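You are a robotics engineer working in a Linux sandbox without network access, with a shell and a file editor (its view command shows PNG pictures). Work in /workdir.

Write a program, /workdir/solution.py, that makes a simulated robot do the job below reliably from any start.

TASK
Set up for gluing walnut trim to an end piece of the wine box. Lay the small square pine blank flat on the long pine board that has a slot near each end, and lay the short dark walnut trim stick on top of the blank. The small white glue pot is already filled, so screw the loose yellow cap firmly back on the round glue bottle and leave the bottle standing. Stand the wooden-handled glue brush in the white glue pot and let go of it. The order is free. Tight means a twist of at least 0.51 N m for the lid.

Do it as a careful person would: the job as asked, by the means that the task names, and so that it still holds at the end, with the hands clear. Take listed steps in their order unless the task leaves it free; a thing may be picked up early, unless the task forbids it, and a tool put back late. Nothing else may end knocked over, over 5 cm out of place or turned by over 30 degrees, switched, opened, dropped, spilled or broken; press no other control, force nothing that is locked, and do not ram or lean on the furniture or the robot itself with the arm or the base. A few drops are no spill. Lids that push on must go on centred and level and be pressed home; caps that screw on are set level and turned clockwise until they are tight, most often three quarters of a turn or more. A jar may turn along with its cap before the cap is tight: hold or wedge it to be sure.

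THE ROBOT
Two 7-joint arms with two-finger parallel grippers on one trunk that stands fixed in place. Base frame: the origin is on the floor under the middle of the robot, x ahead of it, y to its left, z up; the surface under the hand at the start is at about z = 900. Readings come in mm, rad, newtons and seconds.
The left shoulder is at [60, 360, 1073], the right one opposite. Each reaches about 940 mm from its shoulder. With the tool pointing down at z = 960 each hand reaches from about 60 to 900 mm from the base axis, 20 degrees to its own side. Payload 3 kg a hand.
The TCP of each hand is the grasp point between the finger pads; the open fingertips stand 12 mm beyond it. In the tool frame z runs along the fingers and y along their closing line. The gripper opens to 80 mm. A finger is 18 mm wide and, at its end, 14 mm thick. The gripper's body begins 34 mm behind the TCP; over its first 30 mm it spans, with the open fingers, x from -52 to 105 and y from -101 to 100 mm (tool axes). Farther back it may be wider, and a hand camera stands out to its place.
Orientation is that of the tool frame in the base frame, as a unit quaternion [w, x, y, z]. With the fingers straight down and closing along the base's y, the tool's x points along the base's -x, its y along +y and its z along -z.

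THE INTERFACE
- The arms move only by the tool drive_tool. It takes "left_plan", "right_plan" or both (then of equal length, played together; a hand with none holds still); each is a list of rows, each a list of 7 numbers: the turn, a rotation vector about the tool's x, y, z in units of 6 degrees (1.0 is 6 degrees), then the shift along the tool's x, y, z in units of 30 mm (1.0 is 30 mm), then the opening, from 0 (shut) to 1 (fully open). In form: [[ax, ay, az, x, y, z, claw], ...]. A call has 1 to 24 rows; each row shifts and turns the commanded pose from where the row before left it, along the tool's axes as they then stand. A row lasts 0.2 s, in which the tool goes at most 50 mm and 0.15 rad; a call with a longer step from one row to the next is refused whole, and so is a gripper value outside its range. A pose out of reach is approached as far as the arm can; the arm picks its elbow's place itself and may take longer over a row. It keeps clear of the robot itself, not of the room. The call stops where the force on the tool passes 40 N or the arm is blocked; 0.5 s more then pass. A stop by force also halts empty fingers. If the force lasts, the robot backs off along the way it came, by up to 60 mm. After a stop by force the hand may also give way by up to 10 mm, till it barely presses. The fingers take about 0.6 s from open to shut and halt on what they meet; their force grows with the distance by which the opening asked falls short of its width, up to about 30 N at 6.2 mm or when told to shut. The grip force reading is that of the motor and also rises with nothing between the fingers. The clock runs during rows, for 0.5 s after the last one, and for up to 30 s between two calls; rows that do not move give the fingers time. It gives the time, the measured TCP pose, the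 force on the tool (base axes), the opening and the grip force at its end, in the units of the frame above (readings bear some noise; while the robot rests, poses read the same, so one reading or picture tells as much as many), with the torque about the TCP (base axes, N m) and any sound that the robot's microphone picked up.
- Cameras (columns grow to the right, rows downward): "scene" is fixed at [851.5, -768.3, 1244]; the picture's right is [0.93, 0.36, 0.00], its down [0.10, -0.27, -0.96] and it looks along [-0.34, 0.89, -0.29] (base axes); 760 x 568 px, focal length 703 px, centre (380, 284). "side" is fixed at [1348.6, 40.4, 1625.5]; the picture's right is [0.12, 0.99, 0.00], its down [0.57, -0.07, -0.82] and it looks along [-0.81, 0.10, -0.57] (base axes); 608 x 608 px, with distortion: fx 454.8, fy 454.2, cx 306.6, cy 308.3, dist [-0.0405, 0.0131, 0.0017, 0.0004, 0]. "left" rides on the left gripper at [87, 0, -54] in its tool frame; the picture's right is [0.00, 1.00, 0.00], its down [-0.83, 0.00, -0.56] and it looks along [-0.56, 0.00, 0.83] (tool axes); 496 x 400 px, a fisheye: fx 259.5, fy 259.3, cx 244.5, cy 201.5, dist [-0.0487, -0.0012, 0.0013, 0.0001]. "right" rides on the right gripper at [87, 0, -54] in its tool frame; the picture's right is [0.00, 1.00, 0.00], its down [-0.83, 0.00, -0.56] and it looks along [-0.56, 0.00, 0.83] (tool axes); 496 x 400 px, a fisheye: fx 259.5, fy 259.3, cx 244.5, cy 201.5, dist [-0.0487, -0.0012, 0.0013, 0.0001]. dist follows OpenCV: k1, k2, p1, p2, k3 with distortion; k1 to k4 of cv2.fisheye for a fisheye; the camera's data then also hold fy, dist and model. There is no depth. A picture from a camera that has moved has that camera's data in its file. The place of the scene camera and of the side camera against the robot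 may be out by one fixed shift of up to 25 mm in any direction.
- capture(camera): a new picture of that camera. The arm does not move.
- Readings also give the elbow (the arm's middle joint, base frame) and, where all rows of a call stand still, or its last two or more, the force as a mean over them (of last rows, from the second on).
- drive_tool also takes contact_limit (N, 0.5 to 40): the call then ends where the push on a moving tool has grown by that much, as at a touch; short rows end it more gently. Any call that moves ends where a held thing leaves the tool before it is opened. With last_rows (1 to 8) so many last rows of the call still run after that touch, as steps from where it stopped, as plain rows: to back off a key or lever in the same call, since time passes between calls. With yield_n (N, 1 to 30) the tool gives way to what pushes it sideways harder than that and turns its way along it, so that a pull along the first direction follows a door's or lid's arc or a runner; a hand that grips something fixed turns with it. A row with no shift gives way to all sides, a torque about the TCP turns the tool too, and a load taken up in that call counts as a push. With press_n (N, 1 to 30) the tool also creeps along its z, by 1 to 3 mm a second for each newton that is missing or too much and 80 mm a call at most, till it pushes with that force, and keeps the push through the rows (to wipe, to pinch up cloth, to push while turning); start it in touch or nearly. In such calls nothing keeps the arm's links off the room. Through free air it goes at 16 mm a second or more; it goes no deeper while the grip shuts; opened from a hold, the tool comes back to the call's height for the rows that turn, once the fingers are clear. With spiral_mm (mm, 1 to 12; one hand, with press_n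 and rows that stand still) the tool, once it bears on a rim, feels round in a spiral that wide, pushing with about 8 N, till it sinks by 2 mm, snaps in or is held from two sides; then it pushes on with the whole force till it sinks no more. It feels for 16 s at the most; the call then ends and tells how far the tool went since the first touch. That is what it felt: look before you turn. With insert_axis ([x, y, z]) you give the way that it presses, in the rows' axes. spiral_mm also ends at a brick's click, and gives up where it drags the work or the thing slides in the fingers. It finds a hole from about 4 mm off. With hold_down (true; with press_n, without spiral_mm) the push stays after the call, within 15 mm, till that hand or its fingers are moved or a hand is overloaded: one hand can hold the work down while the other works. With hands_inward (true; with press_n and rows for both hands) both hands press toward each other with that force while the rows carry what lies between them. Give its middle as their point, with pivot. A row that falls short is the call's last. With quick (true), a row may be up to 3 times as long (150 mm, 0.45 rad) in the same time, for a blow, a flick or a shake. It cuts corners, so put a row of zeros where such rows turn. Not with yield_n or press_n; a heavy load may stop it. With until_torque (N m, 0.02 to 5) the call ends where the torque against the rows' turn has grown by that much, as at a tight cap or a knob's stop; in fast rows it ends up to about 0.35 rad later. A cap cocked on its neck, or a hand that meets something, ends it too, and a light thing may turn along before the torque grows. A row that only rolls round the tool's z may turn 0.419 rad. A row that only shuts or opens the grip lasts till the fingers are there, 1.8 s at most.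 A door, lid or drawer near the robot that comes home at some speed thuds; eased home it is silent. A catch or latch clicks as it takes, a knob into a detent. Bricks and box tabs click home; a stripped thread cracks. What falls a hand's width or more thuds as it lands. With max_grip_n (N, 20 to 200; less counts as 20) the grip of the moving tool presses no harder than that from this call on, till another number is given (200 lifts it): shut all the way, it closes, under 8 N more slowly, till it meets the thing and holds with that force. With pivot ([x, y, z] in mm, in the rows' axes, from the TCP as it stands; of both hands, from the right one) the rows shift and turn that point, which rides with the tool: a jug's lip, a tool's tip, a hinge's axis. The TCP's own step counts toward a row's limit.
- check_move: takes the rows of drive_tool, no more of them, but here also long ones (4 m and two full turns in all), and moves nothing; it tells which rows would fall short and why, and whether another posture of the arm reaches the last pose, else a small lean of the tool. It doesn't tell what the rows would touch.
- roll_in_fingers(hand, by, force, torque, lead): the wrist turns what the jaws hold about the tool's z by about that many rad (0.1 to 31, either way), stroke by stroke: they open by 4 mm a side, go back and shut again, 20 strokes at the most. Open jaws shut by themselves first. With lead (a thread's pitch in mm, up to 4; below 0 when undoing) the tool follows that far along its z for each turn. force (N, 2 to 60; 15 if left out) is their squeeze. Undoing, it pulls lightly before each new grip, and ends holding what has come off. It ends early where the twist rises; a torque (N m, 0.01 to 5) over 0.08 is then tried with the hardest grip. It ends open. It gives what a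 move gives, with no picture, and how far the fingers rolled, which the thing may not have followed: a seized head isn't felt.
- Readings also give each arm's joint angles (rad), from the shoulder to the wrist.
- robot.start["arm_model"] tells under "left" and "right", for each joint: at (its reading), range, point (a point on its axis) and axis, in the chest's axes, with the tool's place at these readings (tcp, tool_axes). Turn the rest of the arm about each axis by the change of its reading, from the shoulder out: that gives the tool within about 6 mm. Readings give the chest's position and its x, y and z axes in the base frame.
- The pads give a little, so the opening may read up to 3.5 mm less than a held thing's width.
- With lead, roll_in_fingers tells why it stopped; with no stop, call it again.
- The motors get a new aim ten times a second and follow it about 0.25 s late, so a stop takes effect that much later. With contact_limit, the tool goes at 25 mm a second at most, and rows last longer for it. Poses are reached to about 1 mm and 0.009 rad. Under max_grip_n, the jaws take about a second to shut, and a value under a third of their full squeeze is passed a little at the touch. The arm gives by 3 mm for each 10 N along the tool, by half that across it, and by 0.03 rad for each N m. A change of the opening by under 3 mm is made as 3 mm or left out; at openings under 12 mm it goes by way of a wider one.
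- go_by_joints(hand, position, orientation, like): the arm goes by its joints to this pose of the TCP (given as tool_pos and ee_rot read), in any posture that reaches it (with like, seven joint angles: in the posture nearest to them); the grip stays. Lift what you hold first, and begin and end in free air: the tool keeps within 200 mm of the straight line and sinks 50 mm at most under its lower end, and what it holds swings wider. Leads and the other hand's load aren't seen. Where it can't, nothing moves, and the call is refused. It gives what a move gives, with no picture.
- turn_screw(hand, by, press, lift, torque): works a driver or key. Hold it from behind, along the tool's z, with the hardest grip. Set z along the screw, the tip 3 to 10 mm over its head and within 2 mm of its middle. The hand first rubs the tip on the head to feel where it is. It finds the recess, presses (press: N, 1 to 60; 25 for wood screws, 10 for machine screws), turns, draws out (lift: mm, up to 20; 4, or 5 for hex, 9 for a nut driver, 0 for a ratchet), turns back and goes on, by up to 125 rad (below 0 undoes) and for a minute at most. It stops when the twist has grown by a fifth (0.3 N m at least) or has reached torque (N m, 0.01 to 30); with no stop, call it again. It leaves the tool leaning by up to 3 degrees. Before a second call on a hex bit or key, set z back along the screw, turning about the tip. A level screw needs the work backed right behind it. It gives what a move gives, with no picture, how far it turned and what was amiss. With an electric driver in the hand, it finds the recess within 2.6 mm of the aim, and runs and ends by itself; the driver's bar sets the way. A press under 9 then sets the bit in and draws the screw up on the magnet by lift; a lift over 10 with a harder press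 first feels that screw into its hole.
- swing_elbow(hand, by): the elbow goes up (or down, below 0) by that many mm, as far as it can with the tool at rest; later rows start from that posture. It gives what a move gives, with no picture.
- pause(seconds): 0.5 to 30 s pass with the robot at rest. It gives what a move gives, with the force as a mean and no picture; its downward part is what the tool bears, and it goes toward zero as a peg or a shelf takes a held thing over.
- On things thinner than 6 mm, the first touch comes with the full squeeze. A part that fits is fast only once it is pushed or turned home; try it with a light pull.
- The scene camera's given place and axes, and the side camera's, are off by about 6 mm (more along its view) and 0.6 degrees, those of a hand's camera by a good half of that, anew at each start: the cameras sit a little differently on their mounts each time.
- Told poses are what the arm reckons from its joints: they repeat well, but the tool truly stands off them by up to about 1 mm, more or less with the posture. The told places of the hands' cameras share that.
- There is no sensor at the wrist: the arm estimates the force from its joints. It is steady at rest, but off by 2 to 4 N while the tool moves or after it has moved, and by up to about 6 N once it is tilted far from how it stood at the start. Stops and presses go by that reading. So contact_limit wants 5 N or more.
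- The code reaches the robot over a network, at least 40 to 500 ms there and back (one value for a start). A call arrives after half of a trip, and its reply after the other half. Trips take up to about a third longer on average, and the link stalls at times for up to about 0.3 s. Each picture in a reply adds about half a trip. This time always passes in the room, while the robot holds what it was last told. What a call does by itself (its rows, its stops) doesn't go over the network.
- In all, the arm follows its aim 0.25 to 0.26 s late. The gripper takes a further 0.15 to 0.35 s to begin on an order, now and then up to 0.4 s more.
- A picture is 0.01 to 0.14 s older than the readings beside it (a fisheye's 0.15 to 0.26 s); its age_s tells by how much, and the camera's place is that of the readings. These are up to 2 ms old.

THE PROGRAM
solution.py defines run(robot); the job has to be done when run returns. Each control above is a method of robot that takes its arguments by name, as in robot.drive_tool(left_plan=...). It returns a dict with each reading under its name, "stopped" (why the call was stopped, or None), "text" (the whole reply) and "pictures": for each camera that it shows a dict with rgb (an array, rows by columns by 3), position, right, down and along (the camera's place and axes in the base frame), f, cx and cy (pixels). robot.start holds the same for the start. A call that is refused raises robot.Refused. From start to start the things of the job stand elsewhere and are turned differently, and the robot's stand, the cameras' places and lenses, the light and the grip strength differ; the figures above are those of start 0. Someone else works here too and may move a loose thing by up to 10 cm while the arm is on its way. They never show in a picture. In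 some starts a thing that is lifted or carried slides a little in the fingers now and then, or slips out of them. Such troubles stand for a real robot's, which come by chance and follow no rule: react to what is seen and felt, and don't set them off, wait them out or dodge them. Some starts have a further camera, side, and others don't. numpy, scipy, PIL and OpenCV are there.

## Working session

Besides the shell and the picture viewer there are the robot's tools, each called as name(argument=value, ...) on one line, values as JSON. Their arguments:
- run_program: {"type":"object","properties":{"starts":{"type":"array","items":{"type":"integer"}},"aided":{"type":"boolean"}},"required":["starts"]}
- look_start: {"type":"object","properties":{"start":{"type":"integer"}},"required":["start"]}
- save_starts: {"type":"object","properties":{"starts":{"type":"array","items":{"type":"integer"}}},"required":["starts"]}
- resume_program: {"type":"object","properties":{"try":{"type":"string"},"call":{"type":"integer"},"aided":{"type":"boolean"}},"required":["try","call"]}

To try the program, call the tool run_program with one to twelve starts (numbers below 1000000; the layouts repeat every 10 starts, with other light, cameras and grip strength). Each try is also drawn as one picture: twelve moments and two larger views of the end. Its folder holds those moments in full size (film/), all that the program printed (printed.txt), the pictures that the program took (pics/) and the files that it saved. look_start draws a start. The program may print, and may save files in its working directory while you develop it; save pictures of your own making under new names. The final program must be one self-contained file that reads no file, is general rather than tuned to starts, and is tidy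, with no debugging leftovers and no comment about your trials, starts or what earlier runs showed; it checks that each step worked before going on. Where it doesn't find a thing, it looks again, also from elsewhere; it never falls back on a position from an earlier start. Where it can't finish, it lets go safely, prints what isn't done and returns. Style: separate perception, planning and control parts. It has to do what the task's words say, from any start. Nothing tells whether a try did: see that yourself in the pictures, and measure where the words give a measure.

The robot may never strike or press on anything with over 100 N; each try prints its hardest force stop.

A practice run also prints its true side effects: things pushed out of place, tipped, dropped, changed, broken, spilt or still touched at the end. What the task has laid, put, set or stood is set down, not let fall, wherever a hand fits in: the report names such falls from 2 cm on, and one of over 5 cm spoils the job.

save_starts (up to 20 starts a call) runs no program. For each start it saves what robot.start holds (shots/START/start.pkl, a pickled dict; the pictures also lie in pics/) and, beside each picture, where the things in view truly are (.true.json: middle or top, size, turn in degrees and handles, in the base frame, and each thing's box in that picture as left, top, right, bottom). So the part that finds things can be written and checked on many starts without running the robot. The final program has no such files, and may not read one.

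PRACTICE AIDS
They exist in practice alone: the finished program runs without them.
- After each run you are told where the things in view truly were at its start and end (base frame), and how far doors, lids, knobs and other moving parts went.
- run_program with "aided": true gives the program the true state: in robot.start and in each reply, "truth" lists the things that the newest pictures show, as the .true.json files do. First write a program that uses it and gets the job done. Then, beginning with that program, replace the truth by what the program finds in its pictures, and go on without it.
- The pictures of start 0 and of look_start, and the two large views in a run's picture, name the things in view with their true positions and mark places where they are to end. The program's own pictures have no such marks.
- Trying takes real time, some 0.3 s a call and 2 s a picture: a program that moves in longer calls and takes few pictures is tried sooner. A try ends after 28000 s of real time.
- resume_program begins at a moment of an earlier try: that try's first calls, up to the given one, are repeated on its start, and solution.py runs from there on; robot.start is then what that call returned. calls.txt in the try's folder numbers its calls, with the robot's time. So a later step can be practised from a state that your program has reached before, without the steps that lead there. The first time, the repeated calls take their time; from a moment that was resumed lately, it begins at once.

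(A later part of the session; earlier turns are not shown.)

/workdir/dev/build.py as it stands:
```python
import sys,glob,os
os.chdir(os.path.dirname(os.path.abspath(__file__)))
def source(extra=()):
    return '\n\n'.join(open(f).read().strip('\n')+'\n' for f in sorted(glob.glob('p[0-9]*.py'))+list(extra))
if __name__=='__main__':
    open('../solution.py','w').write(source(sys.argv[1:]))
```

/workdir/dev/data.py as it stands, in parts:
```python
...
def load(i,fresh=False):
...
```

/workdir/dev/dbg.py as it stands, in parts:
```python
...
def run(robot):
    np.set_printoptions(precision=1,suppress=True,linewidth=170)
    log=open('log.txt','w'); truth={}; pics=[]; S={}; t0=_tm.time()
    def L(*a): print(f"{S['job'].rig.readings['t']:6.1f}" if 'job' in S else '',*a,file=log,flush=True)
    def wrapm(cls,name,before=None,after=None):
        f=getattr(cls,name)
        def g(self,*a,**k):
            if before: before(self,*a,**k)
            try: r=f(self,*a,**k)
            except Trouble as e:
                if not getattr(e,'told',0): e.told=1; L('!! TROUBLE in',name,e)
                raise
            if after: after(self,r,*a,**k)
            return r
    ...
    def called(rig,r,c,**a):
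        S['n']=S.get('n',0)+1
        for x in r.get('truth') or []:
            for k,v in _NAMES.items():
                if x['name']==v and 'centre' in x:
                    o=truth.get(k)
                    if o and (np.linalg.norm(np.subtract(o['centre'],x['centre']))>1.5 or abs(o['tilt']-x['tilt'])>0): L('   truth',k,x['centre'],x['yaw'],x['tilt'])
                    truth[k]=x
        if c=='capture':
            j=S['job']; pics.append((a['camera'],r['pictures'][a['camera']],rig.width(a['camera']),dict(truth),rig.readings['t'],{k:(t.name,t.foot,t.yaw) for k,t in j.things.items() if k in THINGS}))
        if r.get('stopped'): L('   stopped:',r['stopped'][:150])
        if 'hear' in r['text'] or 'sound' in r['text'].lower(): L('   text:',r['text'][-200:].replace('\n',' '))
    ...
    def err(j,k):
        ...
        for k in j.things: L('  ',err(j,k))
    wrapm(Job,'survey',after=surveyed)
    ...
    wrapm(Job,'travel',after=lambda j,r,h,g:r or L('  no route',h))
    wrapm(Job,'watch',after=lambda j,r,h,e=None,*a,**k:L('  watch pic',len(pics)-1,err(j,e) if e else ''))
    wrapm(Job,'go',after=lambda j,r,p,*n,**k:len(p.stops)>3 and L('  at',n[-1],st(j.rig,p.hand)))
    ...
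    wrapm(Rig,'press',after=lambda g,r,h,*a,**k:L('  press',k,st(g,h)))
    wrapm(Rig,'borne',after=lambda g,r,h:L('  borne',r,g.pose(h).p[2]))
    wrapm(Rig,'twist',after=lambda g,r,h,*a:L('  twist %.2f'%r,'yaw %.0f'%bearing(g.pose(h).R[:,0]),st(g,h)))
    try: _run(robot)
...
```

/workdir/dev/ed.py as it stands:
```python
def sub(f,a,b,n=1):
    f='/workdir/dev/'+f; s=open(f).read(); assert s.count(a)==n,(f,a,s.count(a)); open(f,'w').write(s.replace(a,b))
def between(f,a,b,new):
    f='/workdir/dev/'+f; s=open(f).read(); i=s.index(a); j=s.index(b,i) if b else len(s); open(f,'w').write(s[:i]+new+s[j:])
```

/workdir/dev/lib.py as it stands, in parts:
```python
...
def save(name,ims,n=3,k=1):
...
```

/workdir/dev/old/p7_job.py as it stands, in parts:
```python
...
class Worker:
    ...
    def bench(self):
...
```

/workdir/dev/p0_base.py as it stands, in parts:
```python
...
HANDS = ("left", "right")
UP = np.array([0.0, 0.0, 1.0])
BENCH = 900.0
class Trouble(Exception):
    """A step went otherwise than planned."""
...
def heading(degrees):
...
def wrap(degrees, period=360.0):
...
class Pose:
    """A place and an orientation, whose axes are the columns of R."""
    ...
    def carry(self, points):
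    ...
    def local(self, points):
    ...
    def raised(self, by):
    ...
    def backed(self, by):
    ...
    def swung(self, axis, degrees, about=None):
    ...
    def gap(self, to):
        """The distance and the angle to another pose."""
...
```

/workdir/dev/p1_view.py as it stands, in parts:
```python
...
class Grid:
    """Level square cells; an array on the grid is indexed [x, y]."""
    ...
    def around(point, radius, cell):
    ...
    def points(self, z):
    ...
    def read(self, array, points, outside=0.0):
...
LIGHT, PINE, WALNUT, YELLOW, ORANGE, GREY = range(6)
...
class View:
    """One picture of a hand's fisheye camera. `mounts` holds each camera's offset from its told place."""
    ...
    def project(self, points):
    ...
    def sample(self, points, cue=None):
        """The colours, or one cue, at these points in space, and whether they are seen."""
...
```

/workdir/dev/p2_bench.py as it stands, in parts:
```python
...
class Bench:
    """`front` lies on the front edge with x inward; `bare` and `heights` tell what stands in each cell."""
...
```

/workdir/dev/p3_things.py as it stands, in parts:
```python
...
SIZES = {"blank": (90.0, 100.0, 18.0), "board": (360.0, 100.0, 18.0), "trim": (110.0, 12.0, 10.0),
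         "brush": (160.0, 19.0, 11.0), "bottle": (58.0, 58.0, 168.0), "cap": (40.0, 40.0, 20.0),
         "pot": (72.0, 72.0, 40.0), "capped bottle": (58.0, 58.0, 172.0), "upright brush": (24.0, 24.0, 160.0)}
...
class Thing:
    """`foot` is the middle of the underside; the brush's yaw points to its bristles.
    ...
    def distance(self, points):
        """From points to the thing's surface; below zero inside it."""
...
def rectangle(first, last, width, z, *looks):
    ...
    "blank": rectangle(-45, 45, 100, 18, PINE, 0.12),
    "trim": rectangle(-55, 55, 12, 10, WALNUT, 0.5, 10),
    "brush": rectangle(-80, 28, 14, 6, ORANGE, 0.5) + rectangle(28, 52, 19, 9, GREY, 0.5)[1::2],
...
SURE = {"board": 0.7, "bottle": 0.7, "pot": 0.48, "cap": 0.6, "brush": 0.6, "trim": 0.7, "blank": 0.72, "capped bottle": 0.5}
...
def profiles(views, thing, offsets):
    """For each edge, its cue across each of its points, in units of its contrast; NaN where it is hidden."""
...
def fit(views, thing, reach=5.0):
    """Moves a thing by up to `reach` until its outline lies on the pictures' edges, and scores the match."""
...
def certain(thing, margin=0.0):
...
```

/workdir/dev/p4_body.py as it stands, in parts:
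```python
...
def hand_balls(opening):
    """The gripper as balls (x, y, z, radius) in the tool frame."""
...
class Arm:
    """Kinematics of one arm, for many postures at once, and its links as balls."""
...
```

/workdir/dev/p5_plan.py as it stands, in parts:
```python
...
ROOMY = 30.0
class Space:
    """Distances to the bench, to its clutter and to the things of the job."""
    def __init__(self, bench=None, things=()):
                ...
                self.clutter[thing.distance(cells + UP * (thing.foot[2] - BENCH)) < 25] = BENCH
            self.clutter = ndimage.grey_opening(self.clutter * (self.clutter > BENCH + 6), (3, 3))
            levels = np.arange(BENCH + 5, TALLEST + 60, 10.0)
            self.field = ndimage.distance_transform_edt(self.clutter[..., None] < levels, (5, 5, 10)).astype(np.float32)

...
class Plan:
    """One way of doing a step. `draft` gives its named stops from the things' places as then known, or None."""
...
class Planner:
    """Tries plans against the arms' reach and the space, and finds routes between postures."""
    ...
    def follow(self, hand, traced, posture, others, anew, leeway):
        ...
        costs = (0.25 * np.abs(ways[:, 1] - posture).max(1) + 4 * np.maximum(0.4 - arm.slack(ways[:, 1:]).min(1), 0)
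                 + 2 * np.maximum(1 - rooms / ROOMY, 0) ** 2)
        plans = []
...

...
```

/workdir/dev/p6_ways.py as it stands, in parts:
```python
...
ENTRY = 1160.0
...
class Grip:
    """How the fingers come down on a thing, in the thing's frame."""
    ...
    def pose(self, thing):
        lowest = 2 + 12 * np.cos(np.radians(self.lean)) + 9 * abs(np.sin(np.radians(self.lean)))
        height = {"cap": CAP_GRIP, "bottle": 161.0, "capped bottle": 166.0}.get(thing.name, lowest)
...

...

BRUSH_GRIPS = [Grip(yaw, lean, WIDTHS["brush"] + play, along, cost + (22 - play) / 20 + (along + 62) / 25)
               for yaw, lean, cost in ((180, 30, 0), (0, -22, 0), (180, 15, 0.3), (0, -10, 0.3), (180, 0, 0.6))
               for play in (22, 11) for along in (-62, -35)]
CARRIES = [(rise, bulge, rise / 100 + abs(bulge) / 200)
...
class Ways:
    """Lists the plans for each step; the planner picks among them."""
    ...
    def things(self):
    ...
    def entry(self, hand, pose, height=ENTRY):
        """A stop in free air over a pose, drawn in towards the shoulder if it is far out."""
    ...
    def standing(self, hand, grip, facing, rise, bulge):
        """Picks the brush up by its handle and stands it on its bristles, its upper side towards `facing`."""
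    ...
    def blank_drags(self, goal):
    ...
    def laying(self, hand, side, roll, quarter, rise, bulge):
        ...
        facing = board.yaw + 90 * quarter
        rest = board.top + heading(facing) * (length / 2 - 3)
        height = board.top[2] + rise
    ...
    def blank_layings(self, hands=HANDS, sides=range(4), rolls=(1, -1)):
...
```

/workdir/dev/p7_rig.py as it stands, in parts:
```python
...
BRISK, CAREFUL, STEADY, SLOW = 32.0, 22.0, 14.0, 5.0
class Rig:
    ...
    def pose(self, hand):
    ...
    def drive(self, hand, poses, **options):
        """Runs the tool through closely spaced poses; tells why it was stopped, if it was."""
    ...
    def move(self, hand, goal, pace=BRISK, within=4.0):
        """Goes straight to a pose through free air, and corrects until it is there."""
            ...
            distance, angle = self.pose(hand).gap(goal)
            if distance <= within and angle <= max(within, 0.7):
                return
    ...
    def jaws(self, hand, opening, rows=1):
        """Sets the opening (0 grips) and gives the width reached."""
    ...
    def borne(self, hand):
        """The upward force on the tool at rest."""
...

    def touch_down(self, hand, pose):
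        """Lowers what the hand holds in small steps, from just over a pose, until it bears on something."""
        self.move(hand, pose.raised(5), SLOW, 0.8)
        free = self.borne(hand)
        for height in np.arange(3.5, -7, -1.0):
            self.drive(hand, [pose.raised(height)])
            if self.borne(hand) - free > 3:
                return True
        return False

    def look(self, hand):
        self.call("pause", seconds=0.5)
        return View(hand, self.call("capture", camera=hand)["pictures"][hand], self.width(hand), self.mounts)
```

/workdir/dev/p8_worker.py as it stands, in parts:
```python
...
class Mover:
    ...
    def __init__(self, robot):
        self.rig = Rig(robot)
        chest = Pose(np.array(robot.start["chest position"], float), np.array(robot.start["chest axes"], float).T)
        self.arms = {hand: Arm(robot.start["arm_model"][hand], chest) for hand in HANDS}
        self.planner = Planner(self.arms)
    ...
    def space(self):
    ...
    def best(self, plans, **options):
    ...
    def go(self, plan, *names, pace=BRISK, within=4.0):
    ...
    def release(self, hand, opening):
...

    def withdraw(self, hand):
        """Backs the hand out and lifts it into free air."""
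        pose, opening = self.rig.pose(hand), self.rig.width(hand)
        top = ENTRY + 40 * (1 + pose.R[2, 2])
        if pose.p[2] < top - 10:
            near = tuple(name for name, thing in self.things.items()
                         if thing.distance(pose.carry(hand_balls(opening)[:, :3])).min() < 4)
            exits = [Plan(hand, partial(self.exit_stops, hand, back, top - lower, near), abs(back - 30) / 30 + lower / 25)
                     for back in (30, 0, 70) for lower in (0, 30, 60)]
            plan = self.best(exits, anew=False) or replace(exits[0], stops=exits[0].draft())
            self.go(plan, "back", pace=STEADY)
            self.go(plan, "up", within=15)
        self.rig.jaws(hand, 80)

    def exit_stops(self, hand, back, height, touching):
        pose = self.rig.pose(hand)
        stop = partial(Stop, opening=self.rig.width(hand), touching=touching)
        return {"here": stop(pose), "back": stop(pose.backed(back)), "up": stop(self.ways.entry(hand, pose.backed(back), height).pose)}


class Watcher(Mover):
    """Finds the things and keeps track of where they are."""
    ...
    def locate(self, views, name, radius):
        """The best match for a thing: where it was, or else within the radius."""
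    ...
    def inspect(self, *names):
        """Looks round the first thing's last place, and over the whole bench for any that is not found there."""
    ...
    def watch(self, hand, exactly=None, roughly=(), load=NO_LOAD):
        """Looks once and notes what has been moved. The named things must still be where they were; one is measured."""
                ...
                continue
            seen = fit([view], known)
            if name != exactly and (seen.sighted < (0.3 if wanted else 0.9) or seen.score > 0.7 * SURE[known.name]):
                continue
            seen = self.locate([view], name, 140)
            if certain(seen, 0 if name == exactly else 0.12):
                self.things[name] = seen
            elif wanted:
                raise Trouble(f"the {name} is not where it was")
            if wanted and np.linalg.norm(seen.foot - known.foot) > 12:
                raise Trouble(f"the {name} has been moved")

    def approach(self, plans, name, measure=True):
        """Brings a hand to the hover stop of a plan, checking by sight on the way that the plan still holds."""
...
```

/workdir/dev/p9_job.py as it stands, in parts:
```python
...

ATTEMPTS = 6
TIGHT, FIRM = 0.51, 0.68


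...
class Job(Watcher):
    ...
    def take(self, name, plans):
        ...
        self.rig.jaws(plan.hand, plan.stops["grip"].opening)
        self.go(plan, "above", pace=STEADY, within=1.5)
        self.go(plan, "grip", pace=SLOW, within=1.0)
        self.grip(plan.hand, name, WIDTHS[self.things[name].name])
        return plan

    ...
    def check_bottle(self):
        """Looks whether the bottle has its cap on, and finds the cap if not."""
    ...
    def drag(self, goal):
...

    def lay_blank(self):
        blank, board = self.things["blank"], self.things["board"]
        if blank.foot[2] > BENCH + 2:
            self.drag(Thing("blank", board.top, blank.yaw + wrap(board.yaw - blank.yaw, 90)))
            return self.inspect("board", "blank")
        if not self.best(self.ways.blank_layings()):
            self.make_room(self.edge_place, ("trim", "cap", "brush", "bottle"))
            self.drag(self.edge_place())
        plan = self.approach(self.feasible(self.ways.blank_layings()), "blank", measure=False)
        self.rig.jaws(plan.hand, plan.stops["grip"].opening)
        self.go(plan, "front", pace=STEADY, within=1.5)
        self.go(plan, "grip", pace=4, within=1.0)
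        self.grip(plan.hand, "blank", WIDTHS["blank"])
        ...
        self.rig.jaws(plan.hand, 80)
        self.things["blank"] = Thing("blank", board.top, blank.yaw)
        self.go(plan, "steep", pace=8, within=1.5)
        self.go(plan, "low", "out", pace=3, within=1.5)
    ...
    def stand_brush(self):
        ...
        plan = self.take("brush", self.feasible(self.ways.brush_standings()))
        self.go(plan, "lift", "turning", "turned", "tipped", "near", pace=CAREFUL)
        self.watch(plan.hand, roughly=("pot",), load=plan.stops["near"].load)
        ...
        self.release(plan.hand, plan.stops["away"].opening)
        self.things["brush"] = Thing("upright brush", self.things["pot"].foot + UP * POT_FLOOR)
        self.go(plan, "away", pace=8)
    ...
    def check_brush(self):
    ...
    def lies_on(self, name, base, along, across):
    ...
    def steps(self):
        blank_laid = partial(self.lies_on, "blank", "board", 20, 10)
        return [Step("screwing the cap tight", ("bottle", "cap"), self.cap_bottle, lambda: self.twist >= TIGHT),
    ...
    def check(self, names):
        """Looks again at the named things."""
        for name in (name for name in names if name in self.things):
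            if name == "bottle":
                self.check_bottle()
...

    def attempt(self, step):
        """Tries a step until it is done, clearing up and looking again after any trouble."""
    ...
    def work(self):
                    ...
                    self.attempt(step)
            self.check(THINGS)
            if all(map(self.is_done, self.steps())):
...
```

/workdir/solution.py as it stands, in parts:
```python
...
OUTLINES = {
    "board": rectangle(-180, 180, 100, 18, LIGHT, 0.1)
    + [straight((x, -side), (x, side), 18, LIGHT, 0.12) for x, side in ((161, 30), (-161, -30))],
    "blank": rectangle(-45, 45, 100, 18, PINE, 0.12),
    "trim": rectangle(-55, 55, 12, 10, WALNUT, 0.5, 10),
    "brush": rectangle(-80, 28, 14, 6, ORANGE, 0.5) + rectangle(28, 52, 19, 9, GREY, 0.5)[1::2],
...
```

```bash
cd /workdir/dev && cat lib.py data.py && cat > st.py <<'EOF'
from lib import *
import pickle
class St:
    """state of a dbg run: views, truth, bench"""
    def __init__(s,run):
        S=s.S=pickle.load(open(f'/workdir/runs/{run}/state.pkl','rb'))
        s.mounts={h:Pose(*m) for h,m in S['mounts'].items()}; s.n=S['n']; s.pics=S['pics']; s.start=S['start']
        b=S['bench']; s.bench=Bench(Pose(b[0],b[1]),Grid(b[2],b[3],b[4]),b[5],b[6])
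    def view(s,i): p=s.pics[i]; return View(p[0],p[1],p[2],s.mounts)
    def known(s,i): return {k:Thing(*v) for k,v in s.pics[i][5].items()}
    def truth(s,i,k,name=None):
        t=s.pics[i][3][k]; c=np.array(t['centre'],float); name=name or k
        return Thing(name,c-UP*SIZES[k][2]/2,t['yaw'])
    def planner(s,i):
        chest=Pose(np.array(s.start["chest position"],float),np.array(s.start["chest axes"],float).T)
        P=Planner({h:Arm(s.start['arm_model'][h],chest) for h in HANDS}); P.space=Space(s.bench,s.known(i)); return P
def crop(v,p,r=70,k=4,cue=None):
    u=v.project(np.array([p]))[0]; im=v.rgb if cue is None else np.dstack([np.clip(v.cues[cue]*255,0,255)]*3)
    return cv2.resize(cv2.getRectSubPix(np.ascontiguousarray(im,np.float32),(2*r,2*r),tuple(map(float,u))),None,fx=k,fy=k,interpolation=cv2.INTER_CUBIC)
def edge_scores(views,t):
    return np.array([np.nanmean(np.clip(p[:,0]-p[:,1],-.5,1)) if np.isfinite(p).any() else np.nan for p in profiles(views,t,np.array([-2.2,2.2]))]).round(2).tolist()
EOF
python3 - <<'EOF'
from st import *
ims=[]
for run,i in (('013_start23',41),('013_start23',85),('013_start25',55),('013_start27',55)):
    s=St(run); v=s.view(i); t=fit([v],s.known(i)['trim']); print(run,i,t.score,t.sighted,edge_scores([v],t))
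    ims+=[crop(v,t.top,90,2),crop(v,t.top,90,2,WALNUT)]
save('a',ims,4,1)
EOF
```

```text
import os,glob,pickle,time,sys
_d=os.path.dirname(os.path.abspath(__file__))
for _f in sorted(glob.glob(_d+'/p[0-9]*.py')): exec(compile(open(_f).read(),_f,'exec'))
np.set_printoptions(precision=1,suppress=True,linewidth=170)
def save(name,ims,n=3,k=1):
    ims=[np.clip(i,0,255).astype(np.uint8) for i in ims]; ims=[np.dstack([i]*3) if i.ndim==2 else i[:,:,::-1] for i in ims]
    H=max(i.shape[0] for i in ims); W=max(i.shape[1] for i in ims)
    ims=[cv2.copyMakeBorder(np.ascontiguousarray(i),0,H-i.shape[0]+3,0,W-i.shape[1]+3,0) for i in ims]
    while len(ims)%n: ims.append(ims[0]*0)
    im=np.vstack([np.hstack(ims[i:i+n]) for i in range(0,len(ims),n)])
    cv2.imwrite(name,cv2.resize(im,None,fx=k,fy=k,interpolation=cv2.INTER_AREA if k<1 else cv2.INTER_LINEAR))
from lib import *
NAMES=dict(blank='square pine blank',board='slotted pine board',trim='short walnut trim',bottle='round glue bottle',cap='lid',brush='glue brush',pot='glue pot')
RUNS=sorted(glob.glob('/workdir/runs/01[01]_start*/survey.pkl'))
def truths(truth):
    return {k:Thing(k,np.array(truth[v]['centre'])-UP*SIZES[k][2]/2+UP*(0.5 if k=='brush' else 0),truth[v]['yaw']) for k,v in NAMES.items() if v in truth}
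def load(i,fresh=False):
    st,pics,n=pickle.load(open(RUNS[i],'rb'))
    M={h:Pose(np.zeros(3),np.eye(3)) for h in HANDS}
    V=[View(h,p,w,M) for h,p,w,t in pics]
    f=f'/tmp/cal{i}.pkl'
    if fresh or not os.path.exists(f):
        calibrate(V[:n],M); calibrate(V[:n],M); pickle.dump({h:(m.p,m.R) for h,m in M.items()},open(f,'wb'))
    M.update({h:Pose(*v) for h,v in pickle.load(open(f,'rb')).items()})
    return st,V[:n],V[n:],truths(pics[-1][3])
def bench_of(i,V,fresh=False):
    f=f'/tmp/bench{i}.pkl'
    if fresh or not os.path.exists(f): pickle.dump(map_bench(V),open(f,'wb'))
    return pickle.load(open(f,'rb'))
def col(h):
    c=cv2.applyColorMap(np.uint8(np.clip(np.sqrt(np.maximum(np.nan_to_num(h)-895,0)/330)*255,0,255)),cv2.COLORMAP_TURBO); return c[...,::-1]
013_start23 41 0.617373160397013 1.0 [1.0, 0.39, 0.98, 1.0]
013_start23 85 0.7288790566935426 1.0 [1.0, 0.57, 0.99, 1.0]
013_start25 55 0.7329158171612238 1.0 [1.0, 1.0, 0.99, 0.57]
013_start27 55 0.715816971535484 1.0 [1.0, 0.59, 1.0, 0.75]Traceback (most recent call last):
  File "<stdin>", line 6, in <module>
  File "/workdir/dev/lib.py", line 11, in save
    cv2.imwrite(name,cv2.resize(im,None,fx=k,fy=k,interpolation=cv2.INTER_AREA if k<1 else cv2.INTER_LINEAR))
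    ~~~~~~~~~~~^^^^^^^^^^^^^^^^^^^^^^^^^^^^^^^^^^^^^^^^^^^^^^^^^^^^^^^^^^^^^^^^^^^^^^^^^^^^^^^^^^^^^^^^^^^^^^
cv2.error: OpenCV(4.12.0) /io/opencv/modules/imgcodecs/src/loadsave.cpp:1051: error: (-2:Unspecified error) could not find a writer for the specified extension in function 'imwrite_'
```

```bash
cd /workdir/dev && python3 - <<'EOF'
from st import *
ims=[]
for run,i in (('013_start23',41),('013_start25',55)):
    s=St(run); v=s.view(i); t=fit([v],s.known(i)['trim']); 
    ims+=[crop(v,t.top,90,2),crop(v,t.top,90,2,WALNUT)]
    for k in (1,3): print(np.nanmean(profiles([v],t,np.arange(-8,8.1,1))[k],0))
save('/tmp/a.png',ims,4,1)
EOF
```

```text
[2.  2.  2.  2.  1.4 0.4 0.6 1.  0.4 0.1 0.1 0.1 0.1 0.1 0.  0.  0. ]
[2.  2.  2.  2.  2.  2.  2.  1.9 1.  0.1 0.  0.  0.  0.  0.  0.  0. ]
[2.  2.  2.  2.  2.  2.  2.  2.  1.4 0.6 0.2 0.1 0.1 0.2 0.1 0.2 0.2]
[2.  2.  2.  2.  2.  1.3 0.6 1.8 0.8 0.  0.1 0.1 0.  0.  0.  0.  0. ]
```

View /tmp/a.png

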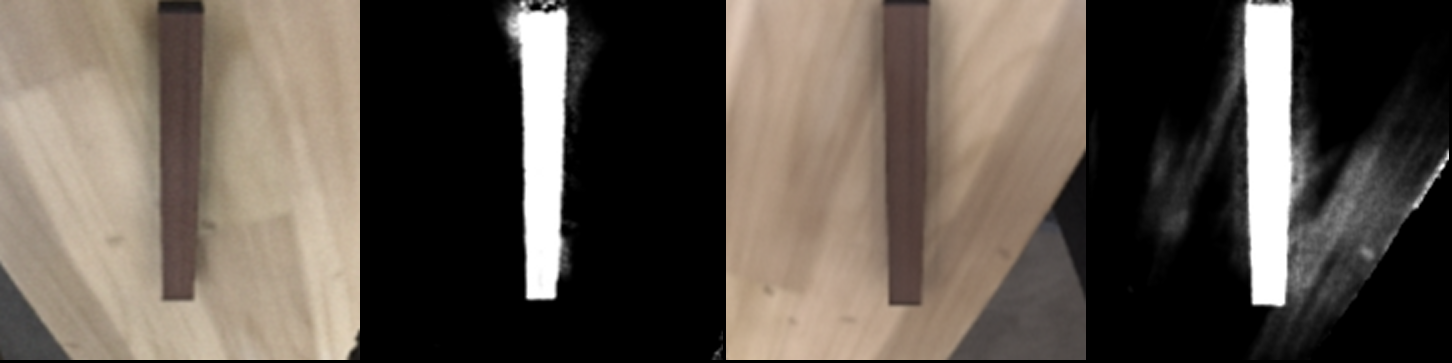

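```bash
cd /workdir/dev && python3 - <<'EOF'
from st import *
s=St('013_start27')
g=Grid.around([760,400],200,1.0)
def ortho(idx,z):
    tot=np.zeros((*g.shape,3)); w=np.zeros(g.shape)
    for i in idx:
        v=s.view(i); P=g.points(z); c,seen=v.sample(P); r=v.pose.p-P; k=seen*(r[...,2]*200/(r**2).sum(-1))**6
        tot+=c*k[...,None]; w+=k
    return tot/np.maximum(w,1e-20)[...,None]
sp=Space(s.bench,s.known(67))
h=s.bench.grid.read(sp.clutter,g.points(900)); 
print([ (y,s.bench.grid.read(sp.clutter,np.array([[810.,y,0]]))[0]) for y in range(340,500,10)])
save('/tmp/a.png',[ortho(range(s.n),930),ortho(range(68,74),930),(h-900)*5],3,1)
EOF
grep -E " 89[0-9]\.[0-9] s" ../runs/013_start27/calls.txt
```

```text
[(340, np.float64(0.0)), (350, np.float64(0.0)), (360, np.float64(0.0)), (370, np.float64(0.0)), (380, np.float64(912.0)), (390, np.float64(924.0)), (400, np.float64(930.0)), (410, np.float64(930.0)), (420, np.float64(930.0)), (430, np.float64(924.0)), (440, np.float64(924.0)), (450, np.float64(924.0)), (460, np.float64(912.0)), (470, np.float64(0.0)), (480, np.float64(0.0)), (490, np.float64(0.0))]
492 891.0 s drive_tool
493 893.1 s drive_tool
494 894.6 s drive_tool
495 895.5 s drive_tool
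496 896.4 s drive_tool
497 897.9 s drive_tool
```

View /tmp/a.png

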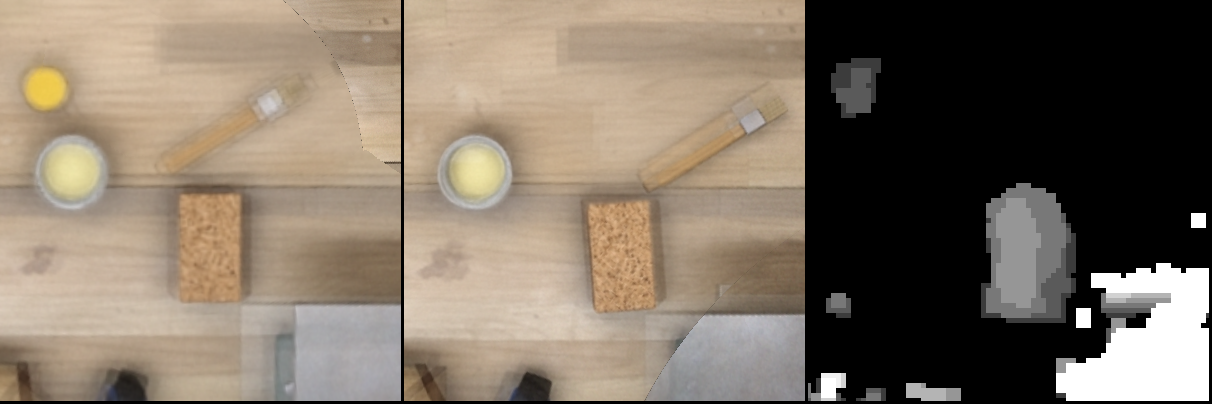

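```bash
cd /workdir/dev && cat > /tmp/e.py <<'EOF'
import sys; sys.path.insert(0,'/workdir/dev')
from ed import *
sub('p3_things.py','''    "trim": rectangle(-55, 55, 12, 10, WALNUT, 0.5, 10),''','''    "trim": rectangle(-55, 55, 12, 10, WALNUT, 0.5, 10)[::2] + rectangle(-55, 55, 12, 10, LIGHT, -0.3, 10)[1::2],''')
sub('p5_plan.py','''            self.clutter = ndimage.grey_opening(self.clutter * (self.clutter > BENCH + 6), (3, 3))
''','''            self.clutter = ndimage.grey_dilation(ndimage.grey_opening(self.clutter * (self.clutter > BENCH + 6), 3), 3) + 3
''')
sub('p5_plan.py','+ 2 * np.maximum(1 - rooms / ROOMY, 0) ** 2)','+ 3 * np.maximum(1 - rooms / ROOMY, 0) ** 2)')
sub('p6_ways.py','(length / 2 - 3)','(length / 2 - 14)')
sub('p6_ways.py','((180, 30, 0), (0, -22, 0), (180, 15, 0.3), (0, -10, 0.3), (180, 0, 0.6))','((180, 10, 0), (0, -10, 0), (180, 0, 0), (0, 0, 0), (180, 20, 0.6), (0, -20, 0.6), (180, 30, 1.5))')
sub('p6_ways.py','(22 - play) / 20 + (along + 62) / 25)','(22 - play) / 20 + abs(along + 50) / 30)')
sub('p6_ways.py','for along in (-62, -35)]','for along in (-50, -66, -25)]')
sub('p6_ways.py','lowest = 2 + 12 *','lowest = 1.5 + 12 *')
# rig
sub('p7_rig.py','angle <= max(within, 0.7):','angle <= max(within / 2, 0.3):')
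between('p7_rig.py','    def touch_down(self','    def look(self','''    def touch_down(self, hand, pose):
        """Lowers what the hand holds in small steps until it bears on something; gives the height over the pose."""
        self.move(hand, pose.raised(5), SLOW, 0.8)
        free = self.borne(hand)
        for height in np.arange(3.5, -8, -1.0):
            self.drive(hand, [pose.raised(height)])
            if self.borne(hand) - free > 3:
                return self.pose(hand).p[2] - pose.p[2]
        raise Trouble("nothing bears the load")

    def ease_open(self, hand):
        """Lets go without a jolt: the pads first only just leave what they hold."""
        width = self.width(hand)
        self.jaws(hand, width + 1.7, 12)
        self.jaws(hand, width + 5, 6)

''')
# worker
between('p8_worker.py','    def withdraw(self','class Watcher','''    def withdraw(self, hand):
        """Backs the hand out and lifts it into free air."""
        pose, opening = self.rig.pose(hand), self.rig.width(hand)
        top = ENTRY + 40 * (1 + pose.R[2, 2])
        if pose.p[2] < top - 25:
            near = tuple(name for name, thing in self.things.items()
                         if thing.distance(pose.carry(hand_balls(opening)[:, :3])).min() < 4)
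            exits = [Plan(hand, partial(self.exit_stops, hand, back, top - lower, near), abs(back - 30) / 30 + lower / 25)
                     for back in (30, 0, 70) for lower in (0, 30, 60, 90)]
            plan = self.best(exits, anew=False) or replace(exits[2], stops=exits[2].draft())
            self.go(plan, "back", pace=STEADY, within=20)
            self.go(plan, "up", pace=CAREFUL, within=40)
        self.rig.jaws(hand, 80)

    def exit_stops(self, hand, back, height, touching):
        pose = self.rig.pose(hand)
        stop = partial(Stop, opening=self.rig.width(hand), touching=touching)
        return {"here": stop(pose), "back": stop(pose.backed(back)), "up": stop(self.ways.entry(hand, pose.backed(back), height).pose)}


''')
between('p8_worker.py','            seen = fit([view], known)','    def approach(self','''            seen = fit([view], known)
            if name == exactly and certain(seen):
                self.things[name] = seen
            if seen.sighted < (0.3 if wanted else 0.9) or seen.score > 0.7 * SURE[known.name]:
                continue
            seen = self.locate([view], name, 140)
            if certain(seen, 0.12):
                self.things[name] = seen
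            if wanted:
                raise Trouble(f"the {name} is not where it was")

''')
# job
sub('p9_job.py','''        self.go(plan, "above", pace=STEADY, within=1.5)
        self.go(plan, "grip", pace=SLOW, within=1.0)
''','''        self.go(plan, "above", pace=STEADY, within=1.5)
        self.watch(plan.hand, roughly=(name,))
        self.go(plan, "grip", pace=SLOW, within=0.8)
''')
between('p9_job.py','    def lay_blank(self):','        if not self.best(self.ways.blank_layings()):','''    def lay_blank(self):
        if self.things["blank"].foot[2] < BENCH + 2:
            self.lift_blank()
        blank, board = self.things["blank"], self.things["board"]
        centred = Thing("blank", board.top, blank.yaw + wrap(board.yaw - blank.yaw, 90))
        if blank.foot[2] > BENCH + 2 and not self.lies_on("blank", "board", 12, 7) and self.best(self.ways.blank_drags(centred)):
            self.drag(centred)
            self.inspect("board", "blank")

    def lift_blank(self):
        """The blank is too wide for the jaws, so it is slid over the bench's edge and taken by its faces."""
''')
sub('p9_job.py','''Thing("blank", board.top, blank.yaw)
        self.go(plan, "steep"''','''replace(self.things["blank"], foot=self.things["board"].top, yaw=self.things["board"].yaw)
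        self.go(plan, "steep"''')
sub('p9_job.py','"blank", "board", 20, 10)','"blank", "board", 30, 16)')
between('p9_job.py','''        self.go(plan, "lift", "turning"''','''        self.things["brush"] = Thing("upright''','''        hand, axis = plan.hand, plan["grip"].R.T @ heading(self.things["brush"].yaw)
        dip = -np.degrees(np.arcsin((self.rig.pose(hand).R @ axis)[2]))
        self.go(plan, "lift", "turning", "turned", "tipped", "near", pace=CAREFUL)
        self.watch(hand, roughly=("pot",), load=plan.stops["near"].load)
        self.go(plan, "over", pace=STEADY, within=1.0)
        upright = plan["set"].swung(np.cross(UP, -plan["set"].R[:, 2]), dip)
        self.rig.move(hand, upright.raised(self.rig.touch_down(hand, upright) + 1.2), SLOW, 0.6)
        self.rig.ease_open(hand)
        self.release(hand, plan.stops["away"].opening)
''')
between('p9_job.py','''        for name in (name for name in names if name in self.things):
            if name == "bottle":''','    def attempt(self','''        names = [name for name in names if name in self.things]
        while names:
            first = self.things[names[0]]
            together = [name for name in names if name in FLAT and np.linalg.norm(self.things[name].foot - first.foot) < 100]
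            if names[0] == "bottle":
                self.check_bottle()
            elif first.name == "upright brush":
                self.check_brush()
            else:
                self.inspect(*dict.fromkeys(names[:1] + together))
            names = [name for name in names[1:] if name not in together or first.name.endswith("bottle")]

''')
sub('p9_job.py','ATTEMPTS = 6\n','ATTEMPTS = 6\nFLAT = ("board", "blank", "trim")\n')
# dbg
between('dbg.py',"                    o=truth.get(k)","        if c=='capture'","""                    o=truth.get(k); j=S.get('job'); h=next((h for h,n in j.held.items() if n==k),None) if j else None
                    if h and k!='bottle' or h and 'holder' not in j.things:
                        P=rig.pose(h); rel=P.local(np.array(x['centre'],float)); 
                        ax=np.degrees(np.arccos(np.clip(P.R[2]@inh[k][1],-1,1)))-x['tilt'] if k in inh else 0
                        if k not in inh: inh[k]=[rel,P.R[2].copy(),0]
                        elif np.linalg.norm(rel-inh[k][0])>2.2 or abs(ax-inh[k][2])>1.5: L('   INHAND',k,'moved',rel-inh[k][0],'tilt off %.1f'%ax,x['centre'],x['yaw'],x['tilt']); inh[k][0]=rel; inh[k][2]=ax
                    else:
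                        was=inh.pop(k,None)
                        if o and (was or np.linalg.norm(np.subtract(o['centre'],x['centre']))>2.5 or abs(o['tilt']-x['tilt'])>1): L('   truth',k,x['centre'],x['yaw'],x['tilt'])
                    truth[k]=x
""")
sub('dbg.py',"truth={};","truth={}; inh={};")
sub('dbg.py',"""    wrapm(Rig,'borne',after=lambda g,r,h:L('  borne',r,g.pose(h).p[2]))
""","""    wrapm(Rig,'touch_down',after=lambda g,r,h,p:L('  touch %.1f'%r,'gap',np.array(g.pose(h).gap(p)).round(2).tolist()))
    wrapm(Rig,'ease_open',before=lambda g,h:L('  ease',st(g,h),truth.get('brush')),after=lambda g,r,h:L('  eased',truth.get('brush')))
""")
sub('dbg.py',"after=lambda j,r,h,e=None,*a,**k:L('  watch pic',len(pics)-1,err(j,e) if e else ''))","after=lambda j,r,h,e=None,*a,**k:e and L('  watch pic',len(pics)-1,err(j,e)))")
sub('dbg.py',"L('!! TROUBLE in',name,e)","L('!! TROUBLE in',name,e,'pic',len(pics)-1,'call',S['n'])")
EOF
python3 /tmp/e.py && python3 - <<'EOF'
from st import *
# check sign of the dip correction
brush=Thing('brush',np.array([600.,300,900]),30); pot=Thing('pot',np.array([700.,200,900]))
s=St('013_start25'); P=s.planner(60); P.space.things.update(brush=brush,pot=pot); W=Ways(P)
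for g in (Grip(180,10,36,-50),Grip(0,-10,36,-50)):
    st=W.standing('left',g,100,24,0); G,S_=st['grip'].pose,st['set'].pose
    meas=G.swung(G.R[:,1],1.0); axis=G.R.T@heading(30); true_axis=meas.R.T@heading(30)
    dip=-np.degrees(np.arcsin((meas.R@axis)[2]))
    for d in (0,dip):
        U=S_.swung(np.cross(UP,-S_.R[:,2]),d); print(round(d,2),(U.R@true_axis).round(4).tolist())
EOF
```

```text
0 [0.003, -0.0172, -0.9998]
-1.0 [-0.0, 0.0, -1.0]
0 [-0.003, 0.0172, -0.9998]
1.0 [-0.0, 0.0, -1.0]
```

```bash
cd /workdir/dev && cat > /tmp/e.py <<'EOF'
import sys; sys.path.insert(0,'/workdir/dev')
from ed import *
between('p9_job.py','''        names = [name for name in names if name in self.things]
        while names:''','    def attempt(self','''        if "bottle" in names:
            self.check_bottle()
        if "brush" in names and self.things["brush"].name == "upright brush":
            self.check_brush()
        due = [name for name in names if name in self.things and name != "bottle" and self.things[name].name in OUTLINES]
        while due:
            together = [name for name in due if np.linalg.norm(self.things[name].foot - self.things[due[0]].foot) < 100]
            self.inspect(*together)
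            due = [name for name in due if name not in together]

''')
sub('p9_job.py','FLAT = ("board", "blank", "trim")\n','')
sub('p9_job.py','self.check(THINGS)','self.check([name for name in THINGS if name not in self.missing])')
sub('p9_job.py','ATTEMPTS = 6','ATTEMPTS = 4')
EOF
python3 /tmp/e.py && python3 build.py dbg.py && python3 -c "import ast;ast.parse(open('/workdir/solution.py').read())"
```

```text
(no output)
```

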